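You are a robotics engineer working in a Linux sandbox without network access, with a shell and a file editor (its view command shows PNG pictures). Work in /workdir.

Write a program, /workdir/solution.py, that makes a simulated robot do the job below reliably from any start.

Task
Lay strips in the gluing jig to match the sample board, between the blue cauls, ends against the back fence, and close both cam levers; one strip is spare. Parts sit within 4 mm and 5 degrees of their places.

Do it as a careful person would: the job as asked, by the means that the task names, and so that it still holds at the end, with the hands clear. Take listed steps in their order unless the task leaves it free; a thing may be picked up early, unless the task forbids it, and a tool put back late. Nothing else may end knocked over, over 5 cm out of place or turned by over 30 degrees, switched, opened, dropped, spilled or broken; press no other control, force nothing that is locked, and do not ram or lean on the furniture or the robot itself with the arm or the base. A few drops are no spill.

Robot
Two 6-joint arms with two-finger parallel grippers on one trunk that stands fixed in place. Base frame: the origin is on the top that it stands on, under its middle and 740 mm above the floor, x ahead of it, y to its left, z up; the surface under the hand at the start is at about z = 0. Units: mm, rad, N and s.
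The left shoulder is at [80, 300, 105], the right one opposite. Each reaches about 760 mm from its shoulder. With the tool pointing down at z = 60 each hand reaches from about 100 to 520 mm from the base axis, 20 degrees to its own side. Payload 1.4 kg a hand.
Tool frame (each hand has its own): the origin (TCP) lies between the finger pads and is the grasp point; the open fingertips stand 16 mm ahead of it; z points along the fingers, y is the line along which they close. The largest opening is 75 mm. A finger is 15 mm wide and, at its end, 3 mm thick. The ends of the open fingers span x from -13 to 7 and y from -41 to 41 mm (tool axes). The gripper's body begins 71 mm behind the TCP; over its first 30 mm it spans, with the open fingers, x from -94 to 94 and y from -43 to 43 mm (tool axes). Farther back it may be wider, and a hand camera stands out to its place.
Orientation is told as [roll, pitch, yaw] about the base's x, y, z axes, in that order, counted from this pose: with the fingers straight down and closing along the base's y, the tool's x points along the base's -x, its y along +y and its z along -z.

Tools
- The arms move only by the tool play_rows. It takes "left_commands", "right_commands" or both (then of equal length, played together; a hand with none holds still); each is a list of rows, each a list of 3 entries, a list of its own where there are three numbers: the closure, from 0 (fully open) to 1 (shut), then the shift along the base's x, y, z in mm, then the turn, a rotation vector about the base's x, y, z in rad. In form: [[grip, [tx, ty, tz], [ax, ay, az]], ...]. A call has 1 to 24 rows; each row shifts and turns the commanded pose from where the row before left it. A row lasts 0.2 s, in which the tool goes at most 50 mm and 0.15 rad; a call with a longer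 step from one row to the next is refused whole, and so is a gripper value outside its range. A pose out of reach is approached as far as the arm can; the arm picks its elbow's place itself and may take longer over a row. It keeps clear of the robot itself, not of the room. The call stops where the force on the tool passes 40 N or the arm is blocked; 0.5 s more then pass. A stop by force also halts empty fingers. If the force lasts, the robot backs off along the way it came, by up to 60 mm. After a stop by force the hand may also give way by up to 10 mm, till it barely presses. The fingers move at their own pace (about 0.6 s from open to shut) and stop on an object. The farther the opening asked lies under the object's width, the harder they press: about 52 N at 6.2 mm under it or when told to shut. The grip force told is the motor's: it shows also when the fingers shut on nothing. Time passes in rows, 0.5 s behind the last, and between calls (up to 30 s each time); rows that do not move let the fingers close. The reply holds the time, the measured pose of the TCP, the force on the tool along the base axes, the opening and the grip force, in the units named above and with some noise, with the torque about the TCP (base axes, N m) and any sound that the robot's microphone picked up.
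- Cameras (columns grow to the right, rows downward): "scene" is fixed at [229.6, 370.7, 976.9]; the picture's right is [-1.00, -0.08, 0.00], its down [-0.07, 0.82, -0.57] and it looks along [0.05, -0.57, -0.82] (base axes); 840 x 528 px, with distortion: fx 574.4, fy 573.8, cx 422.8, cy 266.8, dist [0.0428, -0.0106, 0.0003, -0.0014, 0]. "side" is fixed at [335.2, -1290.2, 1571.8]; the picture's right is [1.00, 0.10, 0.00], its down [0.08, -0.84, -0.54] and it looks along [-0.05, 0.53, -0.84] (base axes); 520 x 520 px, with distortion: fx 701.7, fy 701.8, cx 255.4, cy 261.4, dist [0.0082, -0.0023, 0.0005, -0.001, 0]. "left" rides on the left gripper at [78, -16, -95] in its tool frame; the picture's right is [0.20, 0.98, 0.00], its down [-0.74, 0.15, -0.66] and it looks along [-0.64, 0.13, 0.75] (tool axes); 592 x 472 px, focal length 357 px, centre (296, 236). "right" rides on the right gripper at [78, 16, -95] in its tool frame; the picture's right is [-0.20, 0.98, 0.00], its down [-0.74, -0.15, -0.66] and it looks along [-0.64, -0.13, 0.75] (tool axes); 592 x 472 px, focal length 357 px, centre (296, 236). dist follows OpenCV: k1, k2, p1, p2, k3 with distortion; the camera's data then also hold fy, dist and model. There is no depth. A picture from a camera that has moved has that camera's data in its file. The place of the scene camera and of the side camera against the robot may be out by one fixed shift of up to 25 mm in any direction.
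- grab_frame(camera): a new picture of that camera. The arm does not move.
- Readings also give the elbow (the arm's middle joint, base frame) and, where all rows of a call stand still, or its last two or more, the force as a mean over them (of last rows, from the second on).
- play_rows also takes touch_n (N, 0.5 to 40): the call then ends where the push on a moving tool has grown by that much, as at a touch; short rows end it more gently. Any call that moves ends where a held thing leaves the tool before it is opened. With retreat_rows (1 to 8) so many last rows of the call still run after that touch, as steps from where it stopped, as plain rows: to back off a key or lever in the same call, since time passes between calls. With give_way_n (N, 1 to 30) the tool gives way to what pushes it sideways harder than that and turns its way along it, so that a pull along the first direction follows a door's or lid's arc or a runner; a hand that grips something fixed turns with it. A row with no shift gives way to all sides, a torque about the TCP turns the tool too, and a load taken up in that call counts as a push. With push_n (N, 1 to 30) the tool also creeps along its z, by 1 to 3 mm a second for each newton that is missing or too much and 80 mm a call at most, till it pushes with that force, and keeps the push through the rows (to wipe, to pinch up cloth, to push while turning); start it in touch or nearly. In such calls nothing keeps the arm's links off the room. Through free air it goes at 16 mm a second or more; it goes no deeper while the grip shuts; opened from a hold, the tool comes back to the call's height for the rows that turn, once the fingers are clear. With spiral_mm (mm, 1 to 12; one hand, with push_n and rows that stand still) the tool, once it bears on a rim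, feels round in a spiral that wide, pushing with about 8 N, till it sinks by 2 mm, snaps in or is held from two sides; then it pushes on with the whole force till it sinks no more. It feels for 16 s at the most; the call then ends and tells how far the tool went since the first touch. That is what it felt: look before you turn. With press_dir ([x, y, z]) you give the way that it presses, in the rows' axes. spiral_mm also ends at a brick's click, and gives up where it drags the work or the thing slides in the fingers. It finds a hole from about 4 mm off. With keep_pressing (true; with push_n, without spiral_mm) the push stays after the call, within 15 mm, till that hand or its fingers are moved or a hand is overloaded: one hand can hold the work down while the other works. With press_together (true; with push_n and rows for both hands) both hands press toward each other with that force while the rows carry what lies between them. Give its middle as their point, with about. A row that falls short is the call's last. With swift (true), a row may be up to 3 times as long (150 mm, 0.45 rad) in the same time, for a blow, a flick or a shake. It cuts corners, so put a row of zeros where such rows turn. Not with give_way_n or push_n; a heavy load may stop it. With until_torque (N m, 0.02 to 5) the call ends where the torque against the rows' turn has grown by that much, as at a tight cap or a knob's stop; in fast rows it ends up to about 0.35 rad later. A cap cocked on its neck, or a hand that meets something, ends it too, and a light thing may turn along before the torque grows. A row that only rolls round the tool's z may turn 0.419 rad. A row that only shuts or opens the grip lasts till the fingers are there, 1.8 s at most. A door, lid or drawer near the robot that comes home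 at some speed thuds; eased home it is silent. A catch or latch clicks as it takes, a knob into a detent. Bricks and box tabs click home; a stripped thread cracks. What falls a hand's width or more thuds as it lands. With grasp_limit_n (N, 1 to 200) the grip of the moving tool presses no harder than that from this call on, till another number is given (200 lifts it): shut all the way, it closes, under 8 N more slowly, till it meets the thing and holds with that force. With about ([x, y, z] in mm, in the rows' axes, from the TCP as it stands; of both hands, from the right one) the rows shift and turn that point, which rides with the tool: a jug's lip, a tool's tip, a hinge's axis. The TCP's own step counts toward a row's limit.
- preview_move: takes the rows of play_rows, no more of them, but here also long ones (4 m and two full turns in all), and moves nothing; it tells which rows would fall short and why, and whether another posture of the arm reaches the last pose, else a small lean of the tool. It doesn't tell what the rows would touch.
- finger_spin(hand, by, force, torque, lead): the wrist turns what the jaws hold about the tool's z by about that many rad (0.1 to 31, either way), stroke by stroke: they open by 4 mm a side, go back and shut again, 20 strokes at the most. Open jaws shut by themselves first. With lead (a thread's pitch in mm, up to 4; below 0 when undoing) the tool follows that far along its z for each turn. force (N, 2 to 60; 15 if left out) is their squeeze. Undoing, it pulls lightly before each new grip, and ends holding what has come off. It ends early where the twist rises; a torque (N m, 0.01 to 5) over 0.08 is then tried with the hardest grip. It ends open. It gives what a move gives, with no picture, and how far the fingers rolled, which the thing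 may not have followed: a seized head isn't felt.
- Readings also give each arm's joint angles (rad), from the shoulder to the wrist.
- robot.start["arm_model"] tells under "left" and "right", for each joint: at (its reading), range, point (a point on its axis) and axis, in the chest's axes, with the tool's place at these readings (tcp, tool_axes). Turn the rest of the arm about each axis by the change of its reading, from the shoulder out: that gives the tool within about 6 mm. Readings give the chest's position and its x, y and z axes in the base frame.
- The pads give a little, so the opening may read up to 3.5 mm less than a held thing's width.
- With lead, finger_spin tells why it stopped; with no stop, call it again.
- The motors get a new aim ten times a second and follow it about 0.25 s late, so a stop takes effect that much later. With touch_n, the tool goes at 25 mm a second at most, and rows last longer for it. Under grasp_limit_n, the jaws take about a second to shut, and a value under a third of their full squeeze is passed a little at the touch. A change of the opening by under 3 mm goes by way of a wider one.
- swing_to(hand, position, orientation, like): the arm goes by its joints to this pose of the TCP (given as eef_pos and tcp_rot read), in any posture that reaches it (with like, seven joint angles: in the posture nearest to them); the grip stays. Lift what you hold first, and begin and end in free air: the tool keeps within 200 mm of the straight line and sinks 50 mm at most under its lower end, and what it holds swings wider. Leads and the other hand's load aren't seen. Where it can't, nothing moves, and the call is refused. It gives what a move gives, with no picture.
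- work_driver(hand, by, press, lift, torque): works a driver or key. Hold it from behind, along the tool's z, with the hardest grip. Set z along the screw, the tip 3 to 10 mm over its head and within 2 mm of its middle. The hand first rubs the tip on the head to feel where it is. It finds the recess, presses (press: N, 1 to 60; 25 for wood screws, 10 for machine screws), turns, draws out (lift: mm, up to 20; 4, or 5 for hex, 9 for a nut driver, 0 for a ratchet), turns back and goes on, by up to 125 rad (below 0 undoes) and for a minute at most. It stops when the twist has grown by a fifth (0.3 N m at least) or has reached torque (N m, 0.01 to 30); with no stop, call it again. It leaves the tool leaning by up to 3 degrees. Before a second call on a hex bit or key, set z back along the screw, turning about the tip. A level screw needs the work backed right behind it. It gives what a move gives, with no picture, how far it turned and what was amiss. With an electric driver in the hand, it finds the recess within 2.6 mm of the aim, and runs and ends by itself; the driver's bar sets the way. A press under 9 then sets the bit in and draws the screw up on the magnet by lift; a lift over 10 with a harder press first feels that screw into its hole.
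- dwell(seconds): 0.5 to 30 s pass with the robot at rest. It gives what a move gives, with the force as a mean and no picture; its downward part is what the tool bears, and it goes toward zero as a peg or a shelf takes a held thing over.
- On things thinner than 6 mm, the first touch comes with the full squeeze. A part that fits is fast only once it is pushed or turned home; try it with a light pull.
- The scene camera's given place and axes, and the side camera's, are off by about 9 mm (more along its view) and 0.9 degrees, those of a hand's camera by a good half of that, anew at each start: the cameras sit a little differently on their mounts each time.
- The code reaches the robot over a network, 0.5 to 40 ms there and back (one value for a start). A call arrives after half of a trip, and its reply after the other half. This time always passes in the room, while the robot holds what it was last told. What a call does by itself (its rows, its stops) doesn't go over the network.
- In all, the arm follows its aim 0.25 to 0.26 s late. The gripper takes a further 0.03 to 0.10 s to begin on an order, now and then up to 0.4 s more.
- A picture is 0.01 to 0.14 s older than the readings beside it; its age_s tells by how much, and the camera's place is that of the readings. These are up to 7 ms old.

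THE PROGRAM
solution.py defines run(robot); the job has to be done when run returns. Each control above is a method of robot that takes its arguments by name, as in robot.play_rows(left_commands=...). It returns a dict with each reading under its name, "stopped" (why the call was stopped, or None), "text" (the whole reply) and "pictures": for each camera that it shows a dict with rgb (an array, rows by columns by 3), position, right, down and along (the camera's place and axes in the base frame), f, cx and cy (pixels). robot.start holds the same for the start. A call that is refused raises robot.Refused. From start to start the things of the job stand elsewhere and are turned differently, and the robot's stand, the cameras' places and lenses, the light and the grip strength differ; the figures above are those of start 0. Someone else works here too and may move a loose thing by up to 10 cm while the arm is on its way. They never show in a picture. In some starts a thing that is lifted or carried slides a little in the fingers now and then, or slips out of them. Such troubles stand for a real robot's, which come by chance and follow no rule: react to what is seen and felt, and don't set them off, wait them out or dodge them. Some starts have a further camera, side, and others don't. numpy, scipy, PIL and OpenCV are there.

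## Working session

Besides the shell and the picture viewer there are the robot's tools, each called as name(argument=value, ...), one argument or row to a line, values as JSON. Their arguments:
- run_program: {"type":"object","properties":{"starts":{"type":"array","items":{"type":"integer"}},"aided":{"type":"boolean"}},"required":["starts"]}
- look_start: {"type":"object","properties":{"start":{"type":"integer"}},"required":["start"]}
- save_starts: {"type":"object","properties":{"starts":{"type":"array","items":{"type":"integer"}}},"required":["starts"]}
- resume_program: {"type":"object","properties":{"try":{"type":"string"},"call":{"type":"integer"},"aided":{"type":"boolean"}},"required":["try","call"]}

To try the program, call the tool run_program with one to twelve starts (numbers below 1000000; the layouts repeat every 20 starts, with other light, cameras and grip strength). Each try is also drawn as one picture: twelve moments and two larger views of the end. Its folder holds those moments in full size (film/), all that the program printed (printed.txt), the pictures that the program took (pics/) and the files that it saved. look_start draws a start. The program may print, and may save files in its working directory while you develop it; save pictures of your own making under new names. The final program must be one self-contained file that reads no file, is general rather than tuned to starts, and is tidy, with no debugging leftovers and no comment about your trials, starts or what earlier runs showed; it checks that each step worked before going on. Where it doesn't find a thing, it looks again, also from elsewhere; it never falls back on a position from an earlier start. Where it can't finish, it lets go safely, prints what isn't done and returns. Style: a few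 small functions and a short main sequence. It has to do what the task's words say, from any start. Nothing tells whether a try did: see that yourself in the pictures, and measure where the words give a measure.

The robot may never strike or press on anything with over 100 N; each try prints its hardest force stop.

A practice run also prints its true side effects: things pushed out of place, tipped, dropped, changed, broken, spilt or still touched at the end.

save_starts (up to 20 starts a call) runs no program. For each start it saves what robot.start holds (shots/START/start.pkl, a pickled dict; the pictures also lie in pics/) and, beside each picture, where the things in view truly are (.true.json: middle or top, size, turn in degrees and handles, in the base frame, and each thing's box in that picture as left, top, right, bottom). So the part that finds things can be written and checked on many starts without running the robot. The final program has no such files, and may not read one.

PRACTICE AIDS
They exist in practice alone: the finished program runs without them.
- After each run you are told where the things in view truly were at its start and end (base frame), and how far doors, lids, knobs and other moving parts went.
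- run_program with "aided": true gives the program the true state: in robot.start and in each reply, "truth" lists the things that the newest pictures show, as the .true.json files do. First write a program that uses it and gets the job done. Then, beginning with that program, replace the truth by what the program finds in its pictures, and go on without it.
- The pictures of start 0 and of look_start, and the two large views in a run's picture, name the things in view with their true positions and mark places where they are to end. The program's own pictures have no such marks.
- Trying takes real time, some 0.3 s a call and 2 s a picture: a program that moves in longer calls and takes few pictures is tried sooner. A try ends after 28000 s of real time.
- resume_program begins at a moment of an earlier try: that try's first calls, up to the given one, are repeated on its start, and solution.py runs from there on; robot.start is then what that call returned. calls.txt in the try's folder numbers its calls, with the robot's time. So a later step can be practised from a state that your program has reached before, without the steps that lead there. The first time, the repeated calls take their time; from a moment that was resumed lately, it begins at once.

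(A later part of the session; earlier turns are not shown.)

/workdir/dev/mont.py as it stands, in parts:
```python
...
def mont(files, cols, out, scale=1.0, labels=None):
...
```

View /workdir/view/a.png

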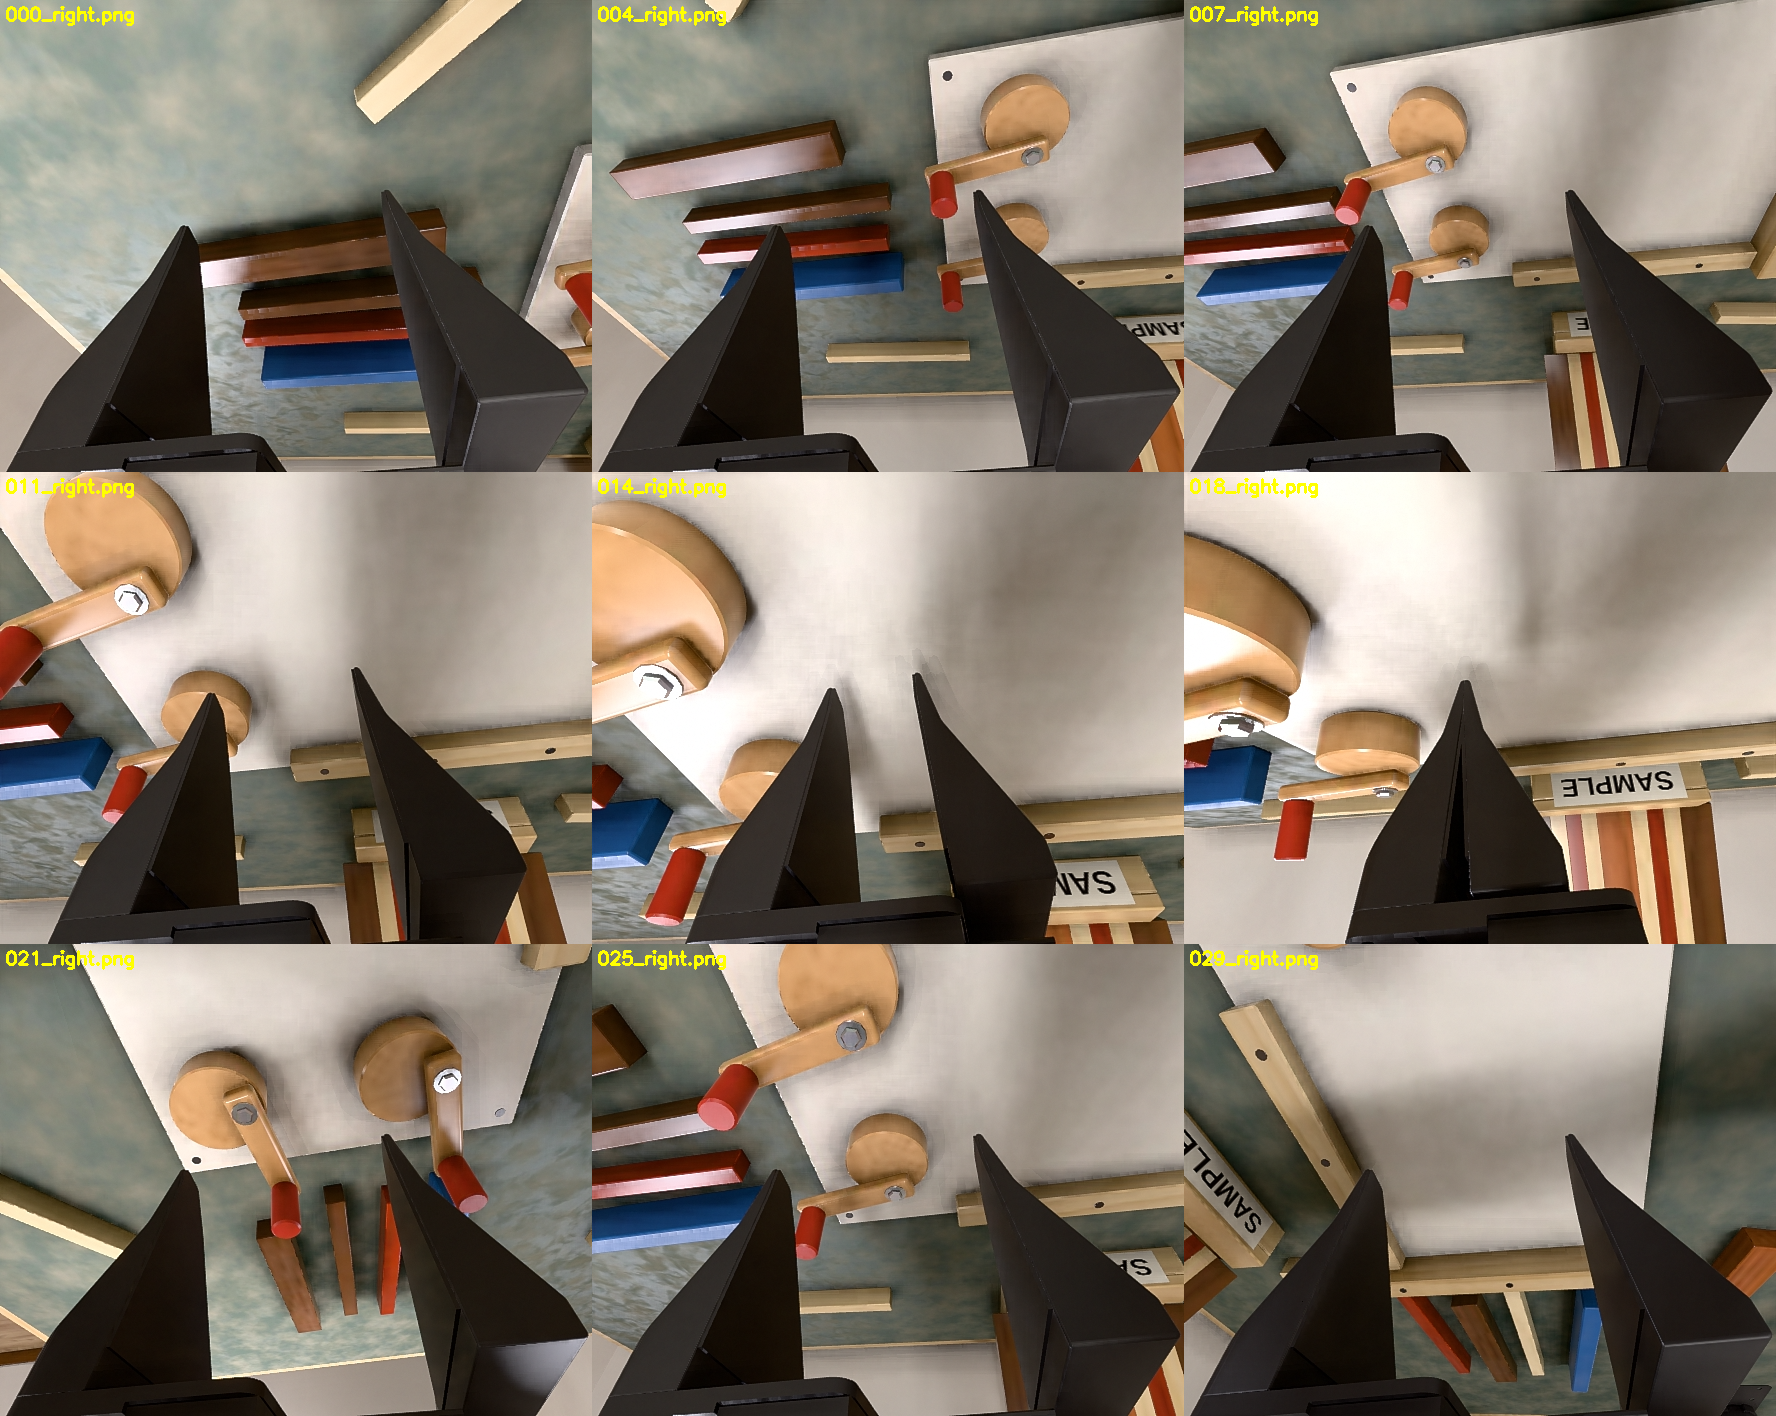

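```bash
cd /workdir; cat > dev/kin.py <<'E'
import numpy as np
from scipy.spatial.transform import Rotation as Rot
DOWN=np.diag([-1.,1,-1])
J=[0,1,3,4,5,6]
def rotv(v):
    import cv2
    return cv2.Rodrigues(np.asarray(v,float))[0]
def logr(R): return Rot.from_matrix(R).as_rotvec()
def T(R,p):
    M=np.eye(4); M[:3,:3]=R; M[:3,3]=p; return M
def tool(p,rpy): return T(Rot.from_euler('xyz',rpy).as_matrix()@DOWN,p)
def read(r,h): return tool(r[h+'_eef_pos'],r[h+'_tcp_rot'])
class Chain:
    def __init__(s,start,h):
        m=start['arm_model'][h]; c=np.array([0,0,105.])
        s.at=np.array(m['at'])[J]; s.lim=np.array(m['range'])[J]
        s.pt=np.array(m['point'])[J]+c; s.ax=np.array(m['axis'])[J]; s.ax/=np.linalg.norm(s.ax,axis=1)[:,None]
        s.T0=T(Rot.from_matrix(np.array(m['tool_axes']).T).as_matrix(),np.array(m['tcp'])+c)
    def fk(s,q,full=False):
        M=np.eye(4); A=[];P=[]
        for a,p,d in zip(s.ax,s.pt,q-s.at):
            A.append(M[:3,:3]@a); P.append(M[:3,:3]@p+M[:3,3])
            R=rotv(a*d); M=M@T(R,p-R@p)
        M=M@s.T0
        if full: return M,np.array(A),np.array(P)
        return M
    def ik(s,G,q=None,margin=0.0):
        if q is None:
            q=np.array([0,.5,1.3,1.3,1.57,0]); 
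            b=np.arctan2(G[1,3]-s.pt[0,1],G[0,3]-s.pt[0,0]); q[0]=b*np.sign(s.ax[0,2])
        for _ in range(40):
            M,A,P=s.fk(q,True)
            e=np.r_[G[:3,3]-M[:3,3],200*logr(G[:3,:3]@M[:3,:3].T)]
            if np.abs(e).max()<.05: break
            Jm=np.r_[np.cross(A,M[:3,3]-P).T,200*A.T]
            d=np.linalg.solve(Jm.T@Jm+100*np.eye(6),Jm.T@e); d*=min(1,.5/np.abs(d).max())
            q=np.clip(q+d,s.lim[:,0]+margin,s.lim[:,1]-margin)
        return q,np.linalg.norm(e)
E
python3 - <<'E'
import sys; sys.path.insert(0,'/workdir/dev')
from kin import *
import pickle
np.set_printoptions(precision=3,suppress=True,linewidth=150)
L=pickle.load(open('/workdir/runs/003_start0/log.pkl','rb'))
c=Chain(L[0][1],'right')
for tag,r in L:
    if tag=='still':
        q=np.array(r['right_joint angles'])[J]; M=c.fk(q); G=read(r,'right')
        print(q, M[:3,3]-G[:3,3], np.degrees(logr(M[:3,:3]@G[:3,:3].T)))
    if tag=='pic':
        p=r['pictures']['right']; C=T(np.array([p['right'],p['down'],p['along']]).T,p['position'])
        X=np.linalg.inv(G)@C; print('     ',X[:3,3],X[:3,2],X[:3,0], p['f'])
# reach table: max radial for given tilt & z, yaw 0 and yaw 90
for z in (14,30,80,120,160,200,260):
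    out=[]
    for tilt in (0,10,20,30,40):
        ok=[r for r in range(60,700,10) if c.ik(tool([60+r,-300,z],[0,-np.radians(tilt),0]),margin=0.03)[1]<1]
        R90=Rot.from_euler('y',-np.radians(tilt)).as_matrix()@tool([0,0,0],[0,0,1.57])[:3,:3]
        ok2=[r for r in range(60,700,10) if c.ik(T(R90,[60+r,-300,z]),margin=0.03)[1]<1]
        out.append(f"t{tilt}: {(min(ok),max(ok)) if ok else None} {(min(ok2),max(ok2)) if ok2 else None}")
    print(z,' | '.join(out))
E
```

```text
[-0.716  0.099  1.511  1.52   1.576 -0.717] [-0.155 -0.292 -0.009] [-0.036 -0.023 -0.059]
      [ 77.486  16.299 -96.174] [-0.644 -0.133  0.754] [-0.203  0.979 -0.001] 357.2
[-0.3   -0.131  1.735  1.522  1.571 -0.309] [-0.491  0.006  0.097] [-0.     0.064 -0.114]
      [ 77.392  16.589 -96.035] [-0.643 -0.134  0.754] [-0.204  0.979 -0.   ] 357.2
[-0.159  0.117  1.794  1.22   1.569 -0.159] [-0.088  0.114  0.   ] [ 0.003 -0.048  0.114]
      [ 77.677  16.443 -95.982] [-0.644 -0.133  0.754] [-0.202  0.979  0.   ] 357.2
[-0.159  0.169  1.97   0.991  1.569 -0.159] [-0.156 -0.048  0.129] [-0.006  0.01  -0.001]
      [ 77.548  16.4   -96.438] [-0.643 -0.133  0.754] [-0.202  0.979 -0.   ] 357.2
[-0.19  -0.168  2.344  0.585  1.508 -0.166] [-0.11  -0.374  0.246] [ 0.04   0.024 -0.046]
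      [ 76.791  16.248 -96.054] [-0.642 -0.134  0.755] [-0.204  0.979 -0.   ] 357.2
[-0.492  0.063  1.758  1.312  1.585  1.063] [-0.137 -0.149  0.096] [-0.093 -0.041 -0.119]
      [ 78.391  16.323 -95.987] [-0.644 -0.134  0.754] [-0.204  0.979 -0.   ] 357.2
[-0.316  0.152  1.658  1.319  1.583 -0.293] [0.073 0.228 0.308] [-0.081 -0.091 -0.003]
      [ 77.66   16.457 -96.286] [-0.644 -0.134  0.753] [-0.203  0.979  0.001] 357.2
[ 0.096 -0.037  1.855  1.309  1.574 -1.452] [0.192 0.177 0.693] [ 0.028 -0.173 -0.003]
      [ 77.501  15.888 -96.243] [-0.644 -0.134  0.754] [-0.203  0.979  0.001] 357.2
14 t0: (60, 460) (60, 500) | t10: (60, 510) (60, 550) | t20: (60, 550) (60, 600) | t30: (60, 600) (60, 640) | t40: (110, 640) (60, 680)
30 t0: (60, 450) (60, 500) | t10: (60, 500) (60, 550) | t20: (60, 550) (60, 590) | t30: (60, 590) (60, 630) | t40: (100, 630) (60, 670)
80 t0: (60, 420) (60, 460) | t10: (60, 480) (60, 520) | t20: (60, 530) (70, 570) | t30: (60, 570) (90, 620) | t40: (70, 620) (110, 660)
120 t0: (70, 380) (100, 420) | t10: (60, 450) (90, 500) | t20: (60, 510) (90, 550) | t30: (60, 550) (100, 600) | t40: (60, 600) (120, 650)
160 t0: (150, 300) (180, 340) | t10: (100, 410) (130, 460) | t20: (80, 480) (110, 530) | t30: (70, 530) (120, 580) | t40: (60, 580) (130, 630)
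200 t0: None None | t10: (180, 330) (200, 390) | t20: (120, 440) (150, 490) | t30: (90, 500) (130, 550) | t40: (70, 550) (140, 600)
260 t0: None None | t10: None None | t20: None (260, 380) | t30: (160, 430) (170, 500) | t40: (110, 500) (150, 560)
```

```bash
cd /workdir; cat > dev/exp.py <<'E'
import numpy as np, pickle
from kin import *
class A:
    def __init__(s,robot,h,log):
        s.robot=robot; s.h=h; s.c=Chain(robot.start,h); s.cmd=read(robot.start,h); s.log=log; s.r=robot.start; s.grip=0
    def q(s): return np.array(s.r[s.h+'_joint angles'])[J]
    def play(s,poses,still=0,**kw):
        rows=[]
        for P in poses:
            rows.append([s.grip,list(P[:3,3]-s.cmd[:3,3]),list(logr(P[:3,:3]@s.cmd[:3,:3].T))]); s.cmd=P
        rows+=[[s.grip,[0,0,0],[0,0,0]]]*still
        for i in range(0,len(rows),24):
            s.r=s.robot.play_rows(**{s.h+'_commands':rows[i:i+24]},**kw)
            s.log.append(('move',s.h,s.cmd.copy(),s.r))
            if s.r['stopped'] or 'out of reach' in s.r['text']: print('!!',s.r['stopped'],[l for l in s.r['text'].split('\n') if 'reach' in l])
        return s.r
    def goto(s,G,still=3):
        q0=s.c.ik(s.cmd,s.q())[0]; q1,e=s.c.ik(G,margin=.04)
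        if e>1: return False
        for n in range(1,80):
            P=[s.c.fk(q0+(q1-q0)*k/n) for k in range(1,n+1)]
            if all(np.linalg.norm(a[:3,3]-b[:3,3])<42 and np.linalg.norm(logr(a[:3,:3]@b[:3,:3].T))<.14 for a,b in zip([s.cmd]+P,P)): break
        s.play(P,still); return True
    def line(s,G,step=20,still=2,**kw):
        d=G[:3,3]-s.cmd[:3,3]; rv=logr(G[:3,:3]@s.cmd[:3,:3].T); n=int(max(1,np.ceil(np.linalg.norm(d)/step),np.ceil(np.linalg.norm(rv)/.12)))
        return s.play([T(rotv(rv*k/n)@s.cmd[:3,:3],s.cmd[:3,3]+d*k/n) for k in range(1,n+1)],still,**kw)
    def pic(s,cam=None):
        r=s.robot.grab_frame(camera=cam or s.h); s.log.append(('pic',s.h,s.r,r)); return r
def hand(p,yaw,tilt,bearing=None):
    b=yaw if bearing is None else bearing
    return T(rotv(-tilt*np.array([-np.sin(b),np.cos(b),0]))@rotv([0,0,yaw])@DOWN,p)
E
cat > solution.py <<'E'
import sys; sys.path.insert(0,'/workdir/dev')
from exp import *
def run(robot):
    log=[('start',None,None,robot.start)]
    piv=[t for t in robot.start['truth'] if t['name']=='near cam lever'][0]['pivot']
    h='right' if piv[1]<0 else 'left'
    a=A(robot,h,log); base=a.c.pt[0]
    rng=np.random.default_rng(int(abs(piv[1])))
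    n=0
    while n<36:
        p=np.array([rng.uniform(200,piv[0]+130),piv[1]+rng.uniform(-250,480),rng.uniform(115,170)])
        b=np.arctan2(p[1]-base[1],p[0]-base[0])
        yaw=b+rng.uniform(-1.5,1.5)
        if np.hypot(*(p-base)[:2])<200 or (np.hypot(p[0],p[1])<260): continue
        a.grip=[0,0,0,.4,.7,1][n%6]
        if not a.goto(hand(p,yaw,rng.uniform(0,.45),b)): continue
        e0=read(a.r,h)[:3,3]-a.cmd[:3,3]
        a.play([],4)
        e1=read(a.r,h)[:3,3]-a.cmd[:3,3]
        if n<12: print(e0.round(1),e1.round(1),np.degrees(logr(read(a.r,h)[:3,:3]@a.cmd[:3,:3].T)).round(1))
        a.pic(); n+=1
    pickle.dump(log,open('log.pkl','wb'))
E
```

```text
(no output)
```

run_program(
  starts=[0,16],
  aided=true,
)

```text
start 0: the program ran to its end; ended at 165 s after 109 calls; force stops 0; side effects: none; picture: runs/004_start0/film.png
truly, at the start (base frame, mm): blue caul middle [277.0, 19.0, 20.0], turned -5.0 degrees; wide walnut strip middle [279.0, -656.0, 11.0], turned 2.0 degrees; narrow maple strip middle [341.0, 13.0, 11.0], turned 2.0 degrees; narrow padauk strip middle [381.0, -635.0, 11.0], turned 179.0 degrees; narrow maple strip middle [584.0, -38.0, 11.0], turned -8.0 degrees; wide cherry strip middle [150.0, -34.0, 11.0], turned -16.0 degrees; narrow maple strip middle [117.0, -522.0, 11.0], turned 35.0 degrees; narrow padauk strip middle [450.0, 7.0, 11.0], turned 7.0 degrees; narrow maple strip middle [603.0, -562.0, 11.0], turned -3.0 degrees; wide walnut strip middle [392.0, 36.0, 11.0], turned 4.0 degrees; blue caul middle [427.0, -627.0, 20.0], turned 1.0 degrees; narrow walnut strip middle [335.0, -625.0, 11.0], turned 1.0 degrees; near cam lever middle [279.0, -430.0, 31.0], turned to 0.0 degrees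 (shut 0.0, open 100.0); far cam lever middle [389.0, -430.0, 31.0], turned to 0.0 degrees (shut 0.0, open 100.0)
truly, at the end (base frame, mm): blue caul middle [277.0, 19.0, 20.0], turned -5.0 degrees; wide walnut strip middle [279.0, -656.0, 11.0], turned 2.0 degrees; narrow maple strip middle [341.0, 13.0, 11.0], turned 2.0 degrees; narrow padauk strip middle [381.0, -635.0, 11.0], turned 179.0 degrees; narrow maple strip middle [584.0, -38.0, 11.0], turned -8.0 degrees; wide cherry strip middle [150.0, -34.0, 11.0], turned -16.0 degrees; narrow maple strip middle [117.0, -522.0, 11.0], turned 35.0 degrees; narrow padauk strip middle [450.0, 7.0, 11.0], turned 7.0 degrees; narrow maple strip middle [603.0, -562.0, 11.0], turned -3.0 degrees; wide walnut strip middle [392.0, 36.0, 11.0], turned 4.0 degrees; blue caul middle [427.0, -627.0, 20.0], turned 1.0 degrees; near cam lever middle [279.0, -430.0, 31.0], turned to 0.0 degrees (shut 0.0, open 100.0); far cam lever middle [389.0, -430.0, 31.0], turned to 0.0 degrees (shut 0.0, open 100.0); narrow walnut strip middle [335.0, -625.0, 11.0], turned 1.0 degrees; striped sample board middle [653.0, -255.0, 125.0], turned -90.0 degrees
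truly, parts that move: near cam lever turns from 0 (shut) to 100 (open) degrees: 0 at the start, 0 to 0 on the way, 0 at the end; far cam lever turns from 0 (shut) to 100 (open) degrees: 0 at the start, 0 to 0 on the way, 0 at the end
[ 4.4 -4.8  0.4] [ 4.3 -4.7  0.4] [-0.5 -0.5  0.6]
[-7.8  5.6 -3.7] [-7.7  5.5 -3.6] [0.2 1.3 1.1]
[-2.5 -1.6  1.8] [-2.5 -1.6  1.8] [ 1.  -0.4  0.9]
[ 9.1  0.8 -3.3] [ 8.9  0.9 -3.4] [-0.3 -0.5 -0.5]
[ 0.8 -1.  -2.2] [ 0.8 -0.9 -2.3] [0.5 1.3 0.6]
[-10.4   1.2   0.7] [-10.2   1.2   0.8] [ 0.7  0.9 -0.8]
[-3.1 -1.3 -2.7] [-3.2 -1.3 -2.8] [0.2 1.4 0.8]
[-3.4 -0.6 -5.2] [-3.3 -0.6 -5.1] [0.3 0.4 0.8]
[-6.1  2.7  2.7] [-6.   2.7  2.7] [-0.   0.1  1. ]
[-5.6 -4.8 -1.8] [-5.5 -4.6 -1.7] [-0.8  0.4  0.7]
[1.4 2.5 4.6] [1.5 2.4 4.7] [-0.5 -0.8 -0.6]
[-1.8 -1.4  0.9] [-1.9 -1.3  0.8] [-0.4  1.   0.3]

start 16: the program ran to its end; ended at 166 s after 109 calls; force stops 0; side effects: none; picture: runs/004_start16/film.png
truly, at the start (base frame, mm): blue caul middle [215.0, 602.0, 20.0], turned 2.0 degrees; wide walnut strip middle [272.0, -114.0, 11.0], turned -4.0 degrees; narrow maple strip middle [321.0, 585.0, 11.0], turned -9.0 degrees; narrow padauk strip middle [385.0, -81.0, 11.0], turned -1.0 degrees; narrow maple strip middle [625.0, 508.0, 11.0], turned 26.0 degrees; wide cherry strip middle [150.0, 528.0, 11.0], turned 6.0 degrees; narrow maple strip middle [186.0, -66.0, 11.0], turned -8.0 degrees; narrow padauk strip middle [435.0, 566.0, 11.0], turned 4.0 degrees; narrow maple strip middle [424.0, -111.0, 11.0], turned 3.0 degrees; wide walnut strip middle [381.0, 590.0, 11.0], turned 3.0 degrees; blue caul middle [554.0, -104.0, 20.0], turned 169.0 degrees; narrow walnut strip middle [335.0, -75.0, 11.0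], turned 1.0 degrees; far cam lever middle [389.0, 120.0, 31.0], turned to 0.0 degrees (shut 0.0, open 100.0); near cam lever middle [279.0, 120.0, 31.0], turned to 0.0 degrees (shut 0.0, open 100.0)
truly, at the end (base frame, mm): blue caul middle [215.0, 602.0, 20.0], turned 2.0 degrees; wide walnut strip middle [272.0, -114.0, 11.0], turned -4.0 degrees; narrow maple strip middle [321.0, 585.0, 11.0], turned -9.0 degrees; narrow padauk strip middle [385.0, -81.0, 11.0], turned -1.0 degrees; narrow maple strip middle [625.0, 508.0, 11.0], turned 26.0 degrees; wide cherry strip middle [150.0, 528.0, 11.0], turned 6.0 degrees; narrow maple strip middle [186.0, -66.0, 11.0], turned -8.0 degrees; narrow padauk strip middle [435.0, 566.0, 11.0], turned 4.0 degrees; narrow maple strip middle [424.0, -111.0, 11.0], turned 3.0 degrees; wide walnut strip middle [381.0, 590.0, 11.0], turned 3.0 degrees; blue caul middle [554.0, -104.0, 20.0], turned 169.0 degrees; narrow walnut strip middle [335.0, -75.0, 11.0], turned 1.0 degrees; far cam lever middle [389.0, 120.0, 31.0], turned to 0.0 degrees (shut 0.0, open 100.0); near cam lever middle [279.0, 120.0, 31.0], turned to 0.0 degrees (shut 0.0, open 100.0)
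truly, parts that move: far cam lever turns from 0 (shut) to 100 (open) degrees: 0 at the start, 0 to 0 on the way, 0 at the end; near cam lever turns from 0 (shut) to 100 (open) degrees: 0 at the start, 0 to 0 on the way, 0 at the end
[  0.8   0.4 -10.6] [  0.9   0.4 -10.4] [ 0.3  2.1 -0.8]
[ 1.2 -3.3 -6.1] [ 1.1 -3.2 -6.1] [-0.9  1.   0.7]
[ 1.7 -1.7 -3.2] [ 1.7 -1.4 -3. ] [ 0.3  1.1 -1. ]
[0.9 3.2 1.5] [0.9 3.1 1.6] [ 0.1 -0.8 -0.8]
[ 0.1 -0.1  1.7] [ 0.1 -0.   1.6] [ 1.2 -0.2 -1.1]
[-7.6 -6.4 -1.7] [-7.4 -6.3 -1.6] [-0.4  0.8  0.7]
[-2.9  7.8 -0.1] [-2.8  7.7 -0. ] [ 1.3  0.1 -0.6]
[ 4.1  4.4 -7.8] [ 4.1  4.4 -7.8] [ 1.8  0.3 -0.4]
[ 1.6 -8.5  2.1] [ 1.6 -8.4  2. ] [-1.1  0.1  0.2]
[4.1 5.  5.3] [4.1 4.8 5.5] [-0.1 -1.1  0. ]
[ 0.3 -2.8  1.7] [ 0.3 -2.7  1.6] [-0.3  1.1  0.3]
[-2.7  0.6 -1.4] [-2.7  0.7 -1.3] [ 1.1  0.7 -0.9]
```

```bash
cd /workdir; cat > dev/vis0.py <<'E'
import numpy as np, cv2, pickle
from kin import *
def campose(p): return T(Rot.from_matrix(np.array([p['right'],p['down'],p['along']]).T).as_matrix(),p['position'])
def proj(C,p,X):
    Y=(X-C[:3,3])@C[:3,:3]
    return np.c_[p['f']*Y[:,0]/Y[:,2]+p['cx'],p.get('fy',p['f'])*Y[:,1]/Y[:,2]+p['cy']],Y[:,2]
def boxpts(c,size,yaw):
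    s=np.array([[i,j,k] for i in(-.5,.5) for j in(-.5,.5) for k in(-.5,.5)])*size
    return s@rotv([0,0,yaw]).T+c
E12=[(a,b) for a in range(8) for b in range(a) if bin(a^b).count('1')==1]
def drawbox(im,C,p,X,col=(0,255,0)):
    u,z=proj(C,p,X)
    for a,b in E12:
        if z[a]>20 and z[b]>20: cv2.line(im,tuple((u[a]*16).astype(int)),tuple((u[b]*16).astype(int)),col,1,cv2.LINE_AA,4)
E
python3 - <<'E'
import sys; sys.path.insert(0,'/workdir/dev')
from vis0 import *; from mont import mont
ims=[]
for run in ('004_start0','004_start16'):
  L=pickle.load(open(f'/workdir/runs/{run}/log.pkl','rb'))
  tr=L[0][3]['truth']
  for tag,h,r,g in [l for l in L if l[0]=='pic'][:6]:
    p=g['pictures'][h]; im=p['rgb'][...,::-1].copy(); C=campose(p)
    for t in tr:
        if 'size' in t: drawbox(im,C,p,boxpts(t['centre'],t['size'],np.radians(t['yaw'])))
        else:
            u,z=proj(C,p,np.array([t['handles'][0],t['pivot']]))
            for k in u: cv2.circle(im,tuple(k.astype(int)),4,(0,255,0),-1)
    ims.append(im)
mont(ims,4,'/workdir/view/a.png',.75)
E
```

```text
(no output)
```

View /workdir/view/a.png

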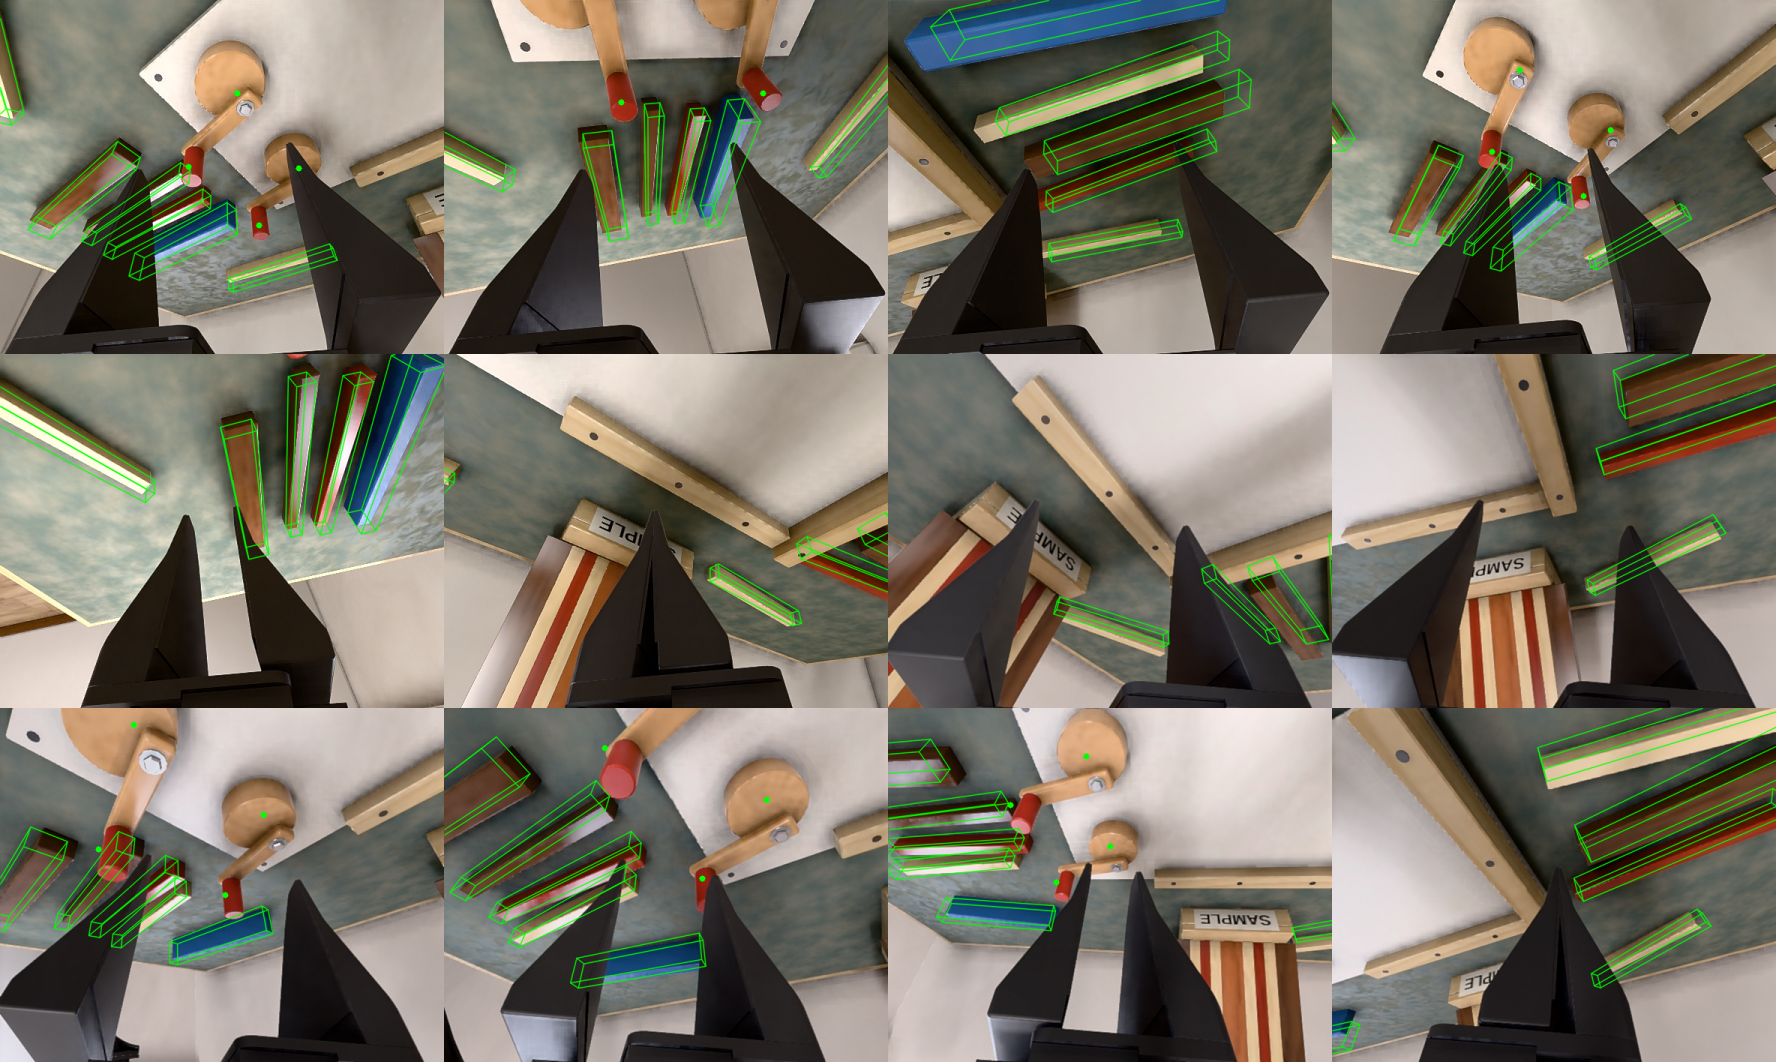

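```bash
cd /workdir; cat > dev/fit0.py <<'E'
import numpy as np, cv2, pickle, json
from kin import *
from vis0 import campose
class View:
    def __init__(s,p,hand=False):
        rgb=p['rgb']; s.f=p['f']; s.c=np.array([p['cx'],p['cy']]); s.C=campose(p)
        if 'dist' in p:
            K=np.array([[p['f'],0,p['cx']],[0,p['fy'],p['cy']],[0,0,1]]); K2=K.copy(); K2[1,1]=p['f']
            rgb=cv2.undistort(rgb,K,np.array(p['dist'],float),None,K2)
        s.rgb=rgb; s.h,s.w=rgb.shape[:2]
        s.log=np.log(cv2.GaussianBlur(rgb.astype(np.float32),(0,0),.7)+12)
        s.ok=np.ones((s.h,s.w),np.uint8); s.ok[:4]=0;s.ok[-4:]=0;s.ok[:,:4]=0;s.ok[:,-4:]=0
    def proj(s,X,C=None):
        C=s.C if C is None else C
        Y=(X-C[:3,3])@C[:3,:3]
        return s.f*Y[...,:2]/np.maximum(Y[...,2:],1e-3)+s.c-OFF,Y[...,2]
    def back(s,u,z):
        d=np.c_[(np.atleast_2d(u)+OFF-s.c)/s.f,np.ones(len(np.atleast_2d(u)))]@s.C[:3,:3].T
        return s.C[:3,3]+d*((z-s.C[2,3])/d[:,2])[:,None]
OFF=0.5
def rect(x0,x1,y0,y1): return np.array([[x0,y0],[x1,y0],[x1,y1],[x0,y1]],float)
def disc(x,y,r,n=20): a=np.arange(n)*2*np.pi/n; return np.c_[x+r*np.cos(a),y+r*np.sin(a)]
def flat(x,y,yaw,z=0): return T(rotv([0,0,yaw]),[x,y,z])
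class Solid:
    def __init__(s,poly,z0,z1,kind,M=np.eye(4)):
        n=len(poly); s.kind=kind
        V=np.r_[np.c_[poly,np.full(n,z0)],np.c_[poly,np.full(n,z1)]]
        d=np.roll(poly,-1,0)-poly; N=np.c_[d[:,1],-d[:,0],np.zeros(n)]; N/=np.linalg.norm(N,axis=1)[:,None]
        N=np.r_[N,[[0,0,-1],[0,0,1]]]
        s.V=V@M[:3,:3].T+M[:3,3]; s.N=N@M[:3,:3].T
        s.D=np.sum(s.N*s.V[list(range(n))+[0,n]],1)
        i=np.arange(n); j=(i+1)%n
        s.E=np.r_[np.c_[i,j,i,np.full(n,n)],np.c_[i+n,j+n,i,np.full(n,n+1)],np.c_[j,j+n,i,j]]
        s.round=n>4; s.n=n
def hidden(o,P,solids):
    hid=np.zeros(len(P),bool)
    for s in solids:
        a=s.N@o-s.D+.3; b=(P-o)@s.N.T
        t=-a/np.where(np.abs(b)<1e-9,1e-9,b)
        t0=np.where(b<0,t,0).max(1); t1=np.where(b>0,t,1).min(1)
        hid|=np.maximum(t0,0)<np.minimum(t1,1)
    return hid
def samples(v,solids,step=6):
    o=v.C[:3,3]; out=[]
    for k,s in enumerate(solids):
        fr=s.N@o>s.D
        for e,(a,b,f,g) in enumerate(s.E):
            if not(fr[f] or fr[g]): continue
            sil=fr[f]!=fr[g]
            if s.round and not sil and e>=2*s.n: continue
            A,B=s.V[a],s.V[b]
            dist=np.linalg.norm((A+B)/2-o)
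            n=max(1,int(np.linalg.norm(np.cross(B-A,((A+B)/2-o)/dist))*v.f/dist/step)); n=min(n,60)
            for t in (np.arange(n)+.5)/n: out.append((k,e,t,sil,*(A+(B-A)*t),*(B-A)/np.linalg.norm(B-A)))
    out=np.array(out); P=out[:,4:7]; u,z=v.proj(P)
    ok=(z>20)&(u[:,0]>0)&(u[:,1]>0)&(u[:,0]<v.w-1)&(u[:,1]<v.h-1); out=out[ok]; u=u[ok]
    ok=~hidden(o,out[:,4:7],solids)&(v.ok[u[:,1].astype(int),u[:,0].astype(int)]>0); out=out[ok]; u=u[ok]
    d=v.proj(out[:,4:7]+out[:,7:10]*.5)[0]-u; d/=np.linalg.norm(d,axis=1)[:,None]+1e-12
    return out,u,np.c_[-d[:,1],d[:,0]]
def strength(v,u,n,r):
    t=np.arange(-r-1,r+1.01,.5); d=np.c_[n[:,1],-n[:,0]]
    pr=0
    for k in(-1.5,0,1.5):
        m=(u[:,None]+k*d[:,None]+t[None,:,None]*n[:,None]).astype(np.float32)
        pr=pr+cv2.remap(v.log,m[...,0],m[...,1],cv2.INTER_LINEAR,borderMode=cv2.BORDER_REPLICATE)/3
    g=pr[:,4:]-pr[:,:-4]; l=g.mean(2,keepdims=True)
    return t[2:-2],np.sqrt(l[...,0]**2+4*((g-l)**2).sum(2))
def match(v,u,n,sig):
    t,E=strength(v,u,n,int(3*sig+2))
    pk=np.zeros_like(E); pk[:,1:-1]=(E[:,1:-1]>E[:,:-2])&(E[:,1:-1]>=E[:,2:])
    sub=np.zeros_like(E); sub[:,1:-1]=.25*(E[:,2:]-E[:,:-2])/np.maximum(2*E[:,1:-1]-E[:,2:]-E[:,:-2],1e-6)
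    w=pk*np.clip((E-.05)/.25,0,1)*np.exp(-.5*(t/sig)**2)
    W=w.sum(1); return (w*(t+sub*pk)).sum(1)/(W+1e-9), W/(W+.25)
def delta(C,x): return T(rotv(x[3:]/200)@C[:3,:3],C[:3,3]+x[:3])
def fitcam(v,solids,sigs=(6,5,4,3,2,1.5,1,1,1),prior=(10,10,10,12,12,12)):
    C0=v.C.copy(); x=np.zeros(6)
    for sg in sigs:
        S,u,n=samples(v,solids); r,w=match(v,u,n,sg)
        Jm=np.stack([((v.proj(S[:,4:7],delta(C0,x+np.eye(6)[i]*.01))[0]-u)*n).sum(1)/.01 for i in range(6)],1)
        w=w/(sg*sg*4); Pi=np.diag(1/np.array(prior,float)**2); H=Jm.T@(Jm*w[:,None])+Pi
        x=x+np.linalg.solve(H,Jm.T@(w*r)-Pi@x); v.C=delta(C0,x)
    v.H=H
    return x,(w*sg*sg*4).mean()
def draw(v,solids,z=1):
    im=cv2.resize(v.rgb[...,::-1],None,fx=z,fy=z,interpolation=cv2.INTER_CUBIC); S,u,n=samples(v,solids,3)
    for k in u: cv2.circle(im,tuple((((k+.5)*z-.5)*16).astype(int)),8,(0,255,0),-1,cv2.LINE_AA,4)
    return im
def strips(tr):
    return [Solid(rect(-t['size'][0]/2,t['size'][0]/2,-100,100),*t['foot_top_z'],t['name'].split()[1],flat(*t['centre'][:2],np.radians(t['yaw']))) for t in tr if 'size' in t and 'sample' not in t['name']]
def ortho(v,x0,x1,y0,y1,z,k=2):
    X,Y=np.meshgrid(np.arange(x1,x0,-1/k),np.arange(y1,y0,-1/k),indexing='ij')
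    u,d=v.proj(np.stack([X,Y,np.full_like(X,z)],-1)); u=u.astype(np.float32); u[d<1]=-9
    return cv2.remap(v.rgb,u[...,0],u[...,1],cv2.INTER_CUBIC)
def shiftsearch(v,solids,R=24,rolls=(0,)):
    best=None; C0=v.C.copy()
    for roll in rolls:
        v.C=T(C0[:3,:3]@rotv([0,0,roll]),C0[:3,3])
        S,u,n=samples(v,solids); t,E=strength(v,u,n,int(R*1.5)); E=np.clip(E/.3,0,1)
        E=cv2.GaussianBlur(E,(0,0),sigmaX=3,sigmaY=.01); E-=cv2.blur(E,(41,1))
        g=np.arange(-R,R+1,1.5); D=np.stack(np.meshgrid(g,g),-1).reshape(-1,2)
        idx=np.clip(np.round((D@n.T-t[0])*2).astype(int),0,len(t)-1)
        sc=E[np.arange(len(u)),idx].mean(1); k=sc.argmax()
        if best is None or sc[k]>best[0]: best=(sc[k],D[k],v.C.copy())
    d=best[1]/v.f; v.C=T(best[2][:3,:3]@rotv([d[1],-d[0],0]),C0[:3,3]); return best[0]
E
python3 - <<'E'
import sys; sys.path.insert(0,'/workdir/dev')
from fit0 import *; from mont import mont
np.set_printoptions(precision=1,suppress=True,linewidth=150)
cams={}
for i in range(20):
    s=pickle.load(open(f'/workdir/shots/{i}/start.pkl','rb')); tr=json.load(open(f'/workdir/shots/{i}/pics/000_scene.true.json'))['things']
    v=View(s['pictures']['scene']); so=strips(tr); C0=v.C.copy()
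    shiftsearch(v,so); x,q=fitcam(v,so,(3,3,2,2,1.5,1,1,1),(20,20,20,5,5,5)); cams[i]=v.C
    print(i,v.C[:3,3]-C0[:3,3],np.degrees(logr(v.C[:3,:3]@C0[:3,:3].T)),round(q,2))
    if i in(0,9):
        piv=[t for t in tr if t['name']=='near cam lever'][0]['pivot']
        ims=[]
        for z in (10,30):
            im=ortho(v,piv[0]-100,piv[0]+220,piv[1]-100,piv[1]+340,z)[...,::-1].copy()
            for k in range(0,441,20):
                cv2.line(im,(2*k,0),(2*k,640),(0,255,255) if k%100==40 else (90,90,90),1); cv2.putText(im,str(340-k),(2*k-12,12),0,.35,(0,255,255))
            for k in range(0,321,20):
                cv2.line(im,(0,2*k),(880,2*k),(0,255,255) if k%100==20 else (90,90,90),1); cv2.putText(im,str(220-k),(0,2*k+4),0,.35,(0,255,255))
            ims.append(im)
        cv2.imwrite(f'/workdir/view/o{i}.png',np.hstack(ims))
cv2.imwrite('/workdir/view/a.png',np.vstack([cv2.imread(f'/workdir/view/o{i}.png') for i in (0,9)]))
pickle.dump(cams,open('/workdir/dev/scams.pkl','wb'))
E
```

```text
0 [  7.1  -4.4 -27.4] [ 0.7 -0.2 -0.2] 0.72
1 [ 0.5  6.8 -9.6] [-0.5 -0.4  0.7] 0.75
2 [  8.6   6.3 -18.3] [0.1 0.5 0.3] 0.58
3 [-7.7  0.3 -5.6] [-2.1 -0.1  0.1] 0.47
4 [  3.9   3.9 -12.9] [ 0.3 -0.7 -0.6] 0.68
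5 [ -5.3   3.3 -14.8] [-0.4 -0.4  1. ] 0.66
6 [-11.5  -0.2  -9.7] [ 0.1  0.  -0.4] 0.65
7 [  4.    6.5 -10.3] [-0.5 -0.7  0.4] 0.73
8 [ -7.2  -5.6 -11.6] [-0.6  0.1 -0.1] 0.67
9 [  6.1   6.8 -20.9] [-0.2  0.5 -0.2] 0.67
10 [  0.5   1.4 -14.1] [ 0.3  0.1 -0.5] 0.66
11 [ -4.9  -2.7 -17.4] [ 0.4 -0.  -0.7] 0.68
12 [  2.5   7.6 -15.2] [-0.4 -0.2  0.2] 0.68
13 [-5.5  2.5  0.5] [0.8 1.4 0.2] 0.68
14 [  8.2  -5.8 -22.6] [ 0.4 -0.   0.4] 0.7
15 [  3.8   2.8 -22.9] [ 0.3 -0.2  0.4] 0.66
16 [  4.2 -17.9 -25.9] [-0.   0.6  0.5] 0.45
17 [-31.5  15.3 -22.5] [-0.5 -1.3  0. ] 0.52
18 [ 0.6  5.9 -5.9] [0.1 0.5 0.3] 0.65
19 [-4.9 -1.2 -9.3] [-0.8  0.3  0.2] 0.72
```

View /workdir/view/a.png

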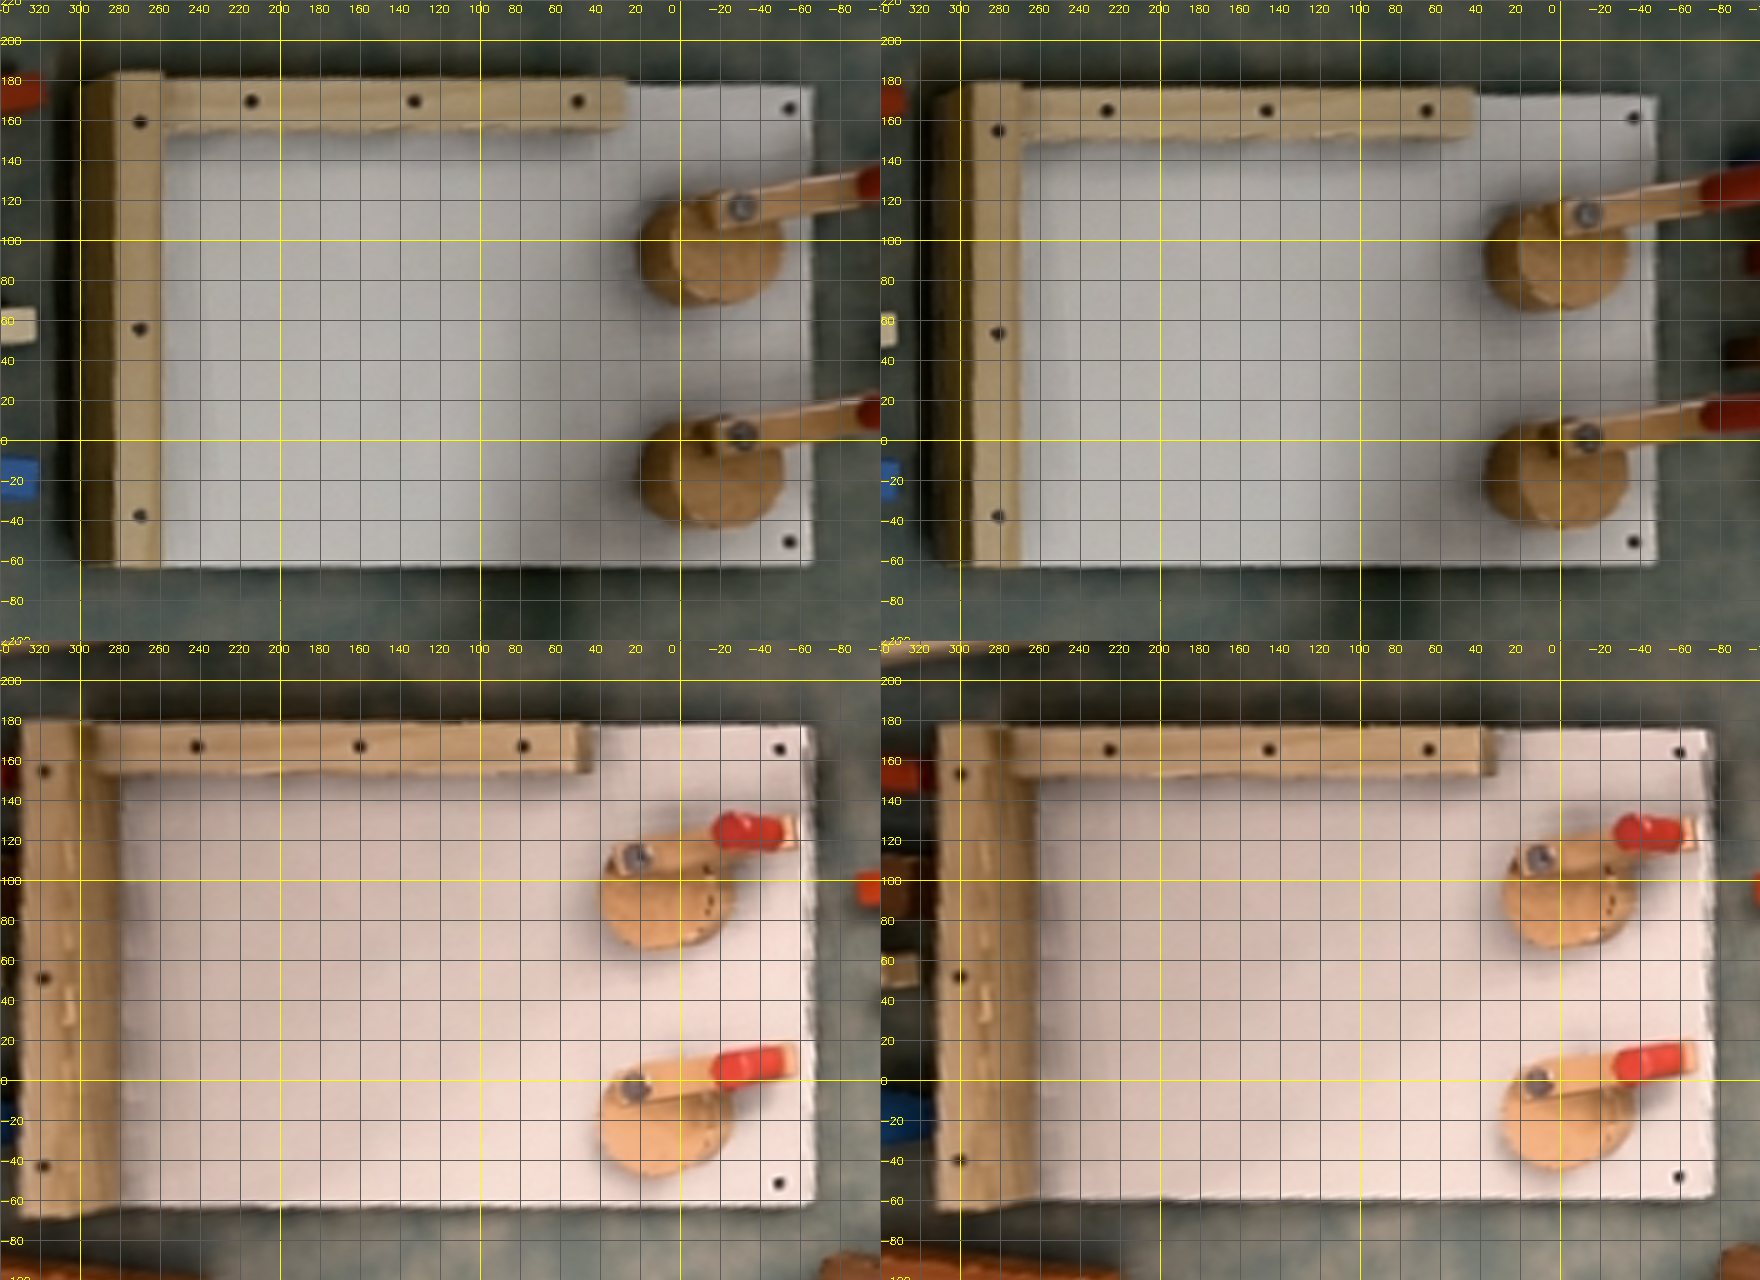

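```bash
cd /workdir; python3 - <<'E'
import sys; sys.path.insert(0,'/workdir/dev')
from fit0 import *; from mont import mont
ims=[]
for run in ('004_start0','004_start16'):
  L=pickle.load(open(f'/workdir/runs/{run}/log.pkl','rb'))
  G={}
  for tag,h,r,g in [l for l in L if l[0]=='pic']:
    G.setdefault(round(r[h+'_width']/7.5),[]).append((r[h+'_width'],g['pictures'][h]['rgb']))
  for k in sorted(G):
    print(k,[w for w,_ in G[k]][:4])
    if k==6: continue
    m=np.mean([i for _,i in G[k]],0); im=(255*(m/255)**.55).astype(np.uint8)[160:,:,::-1].copy()
    for x in range(0,592,50): cv2.line(im,(x,0),(x,6),(0,0,255)); cv2.putText(im,str(x),(x-10,16),0,.35,(0,0,255))
    for y in range(200,472,50): cv2.line(im,(0,y-160),(6,y-160),(0,0,255)); cv2.putText(im,str(y),(8,y-156),0,.35,(0,0,255))
    ims.append(im)
mont(ims,3,'/workdir/view/a.png',1)
E
```

```text
0 [0.3, 0.1, 0.0, 0.0]
3 [23.1, 22.5, 23.0, 22.8]
6 [45.4, 45.1, 45.0, 45.1]
10 [75.0, 75.0, 75.0, 75.1]
0 [0.0, 0.0, 0.0, 0.0]
3 [23.1, 22.9, 22.4, 22.6]
6 [45.4, 44.9, 44.7, 44.6]
10 [74.9, 74.9, 74.9, 74.8]
```

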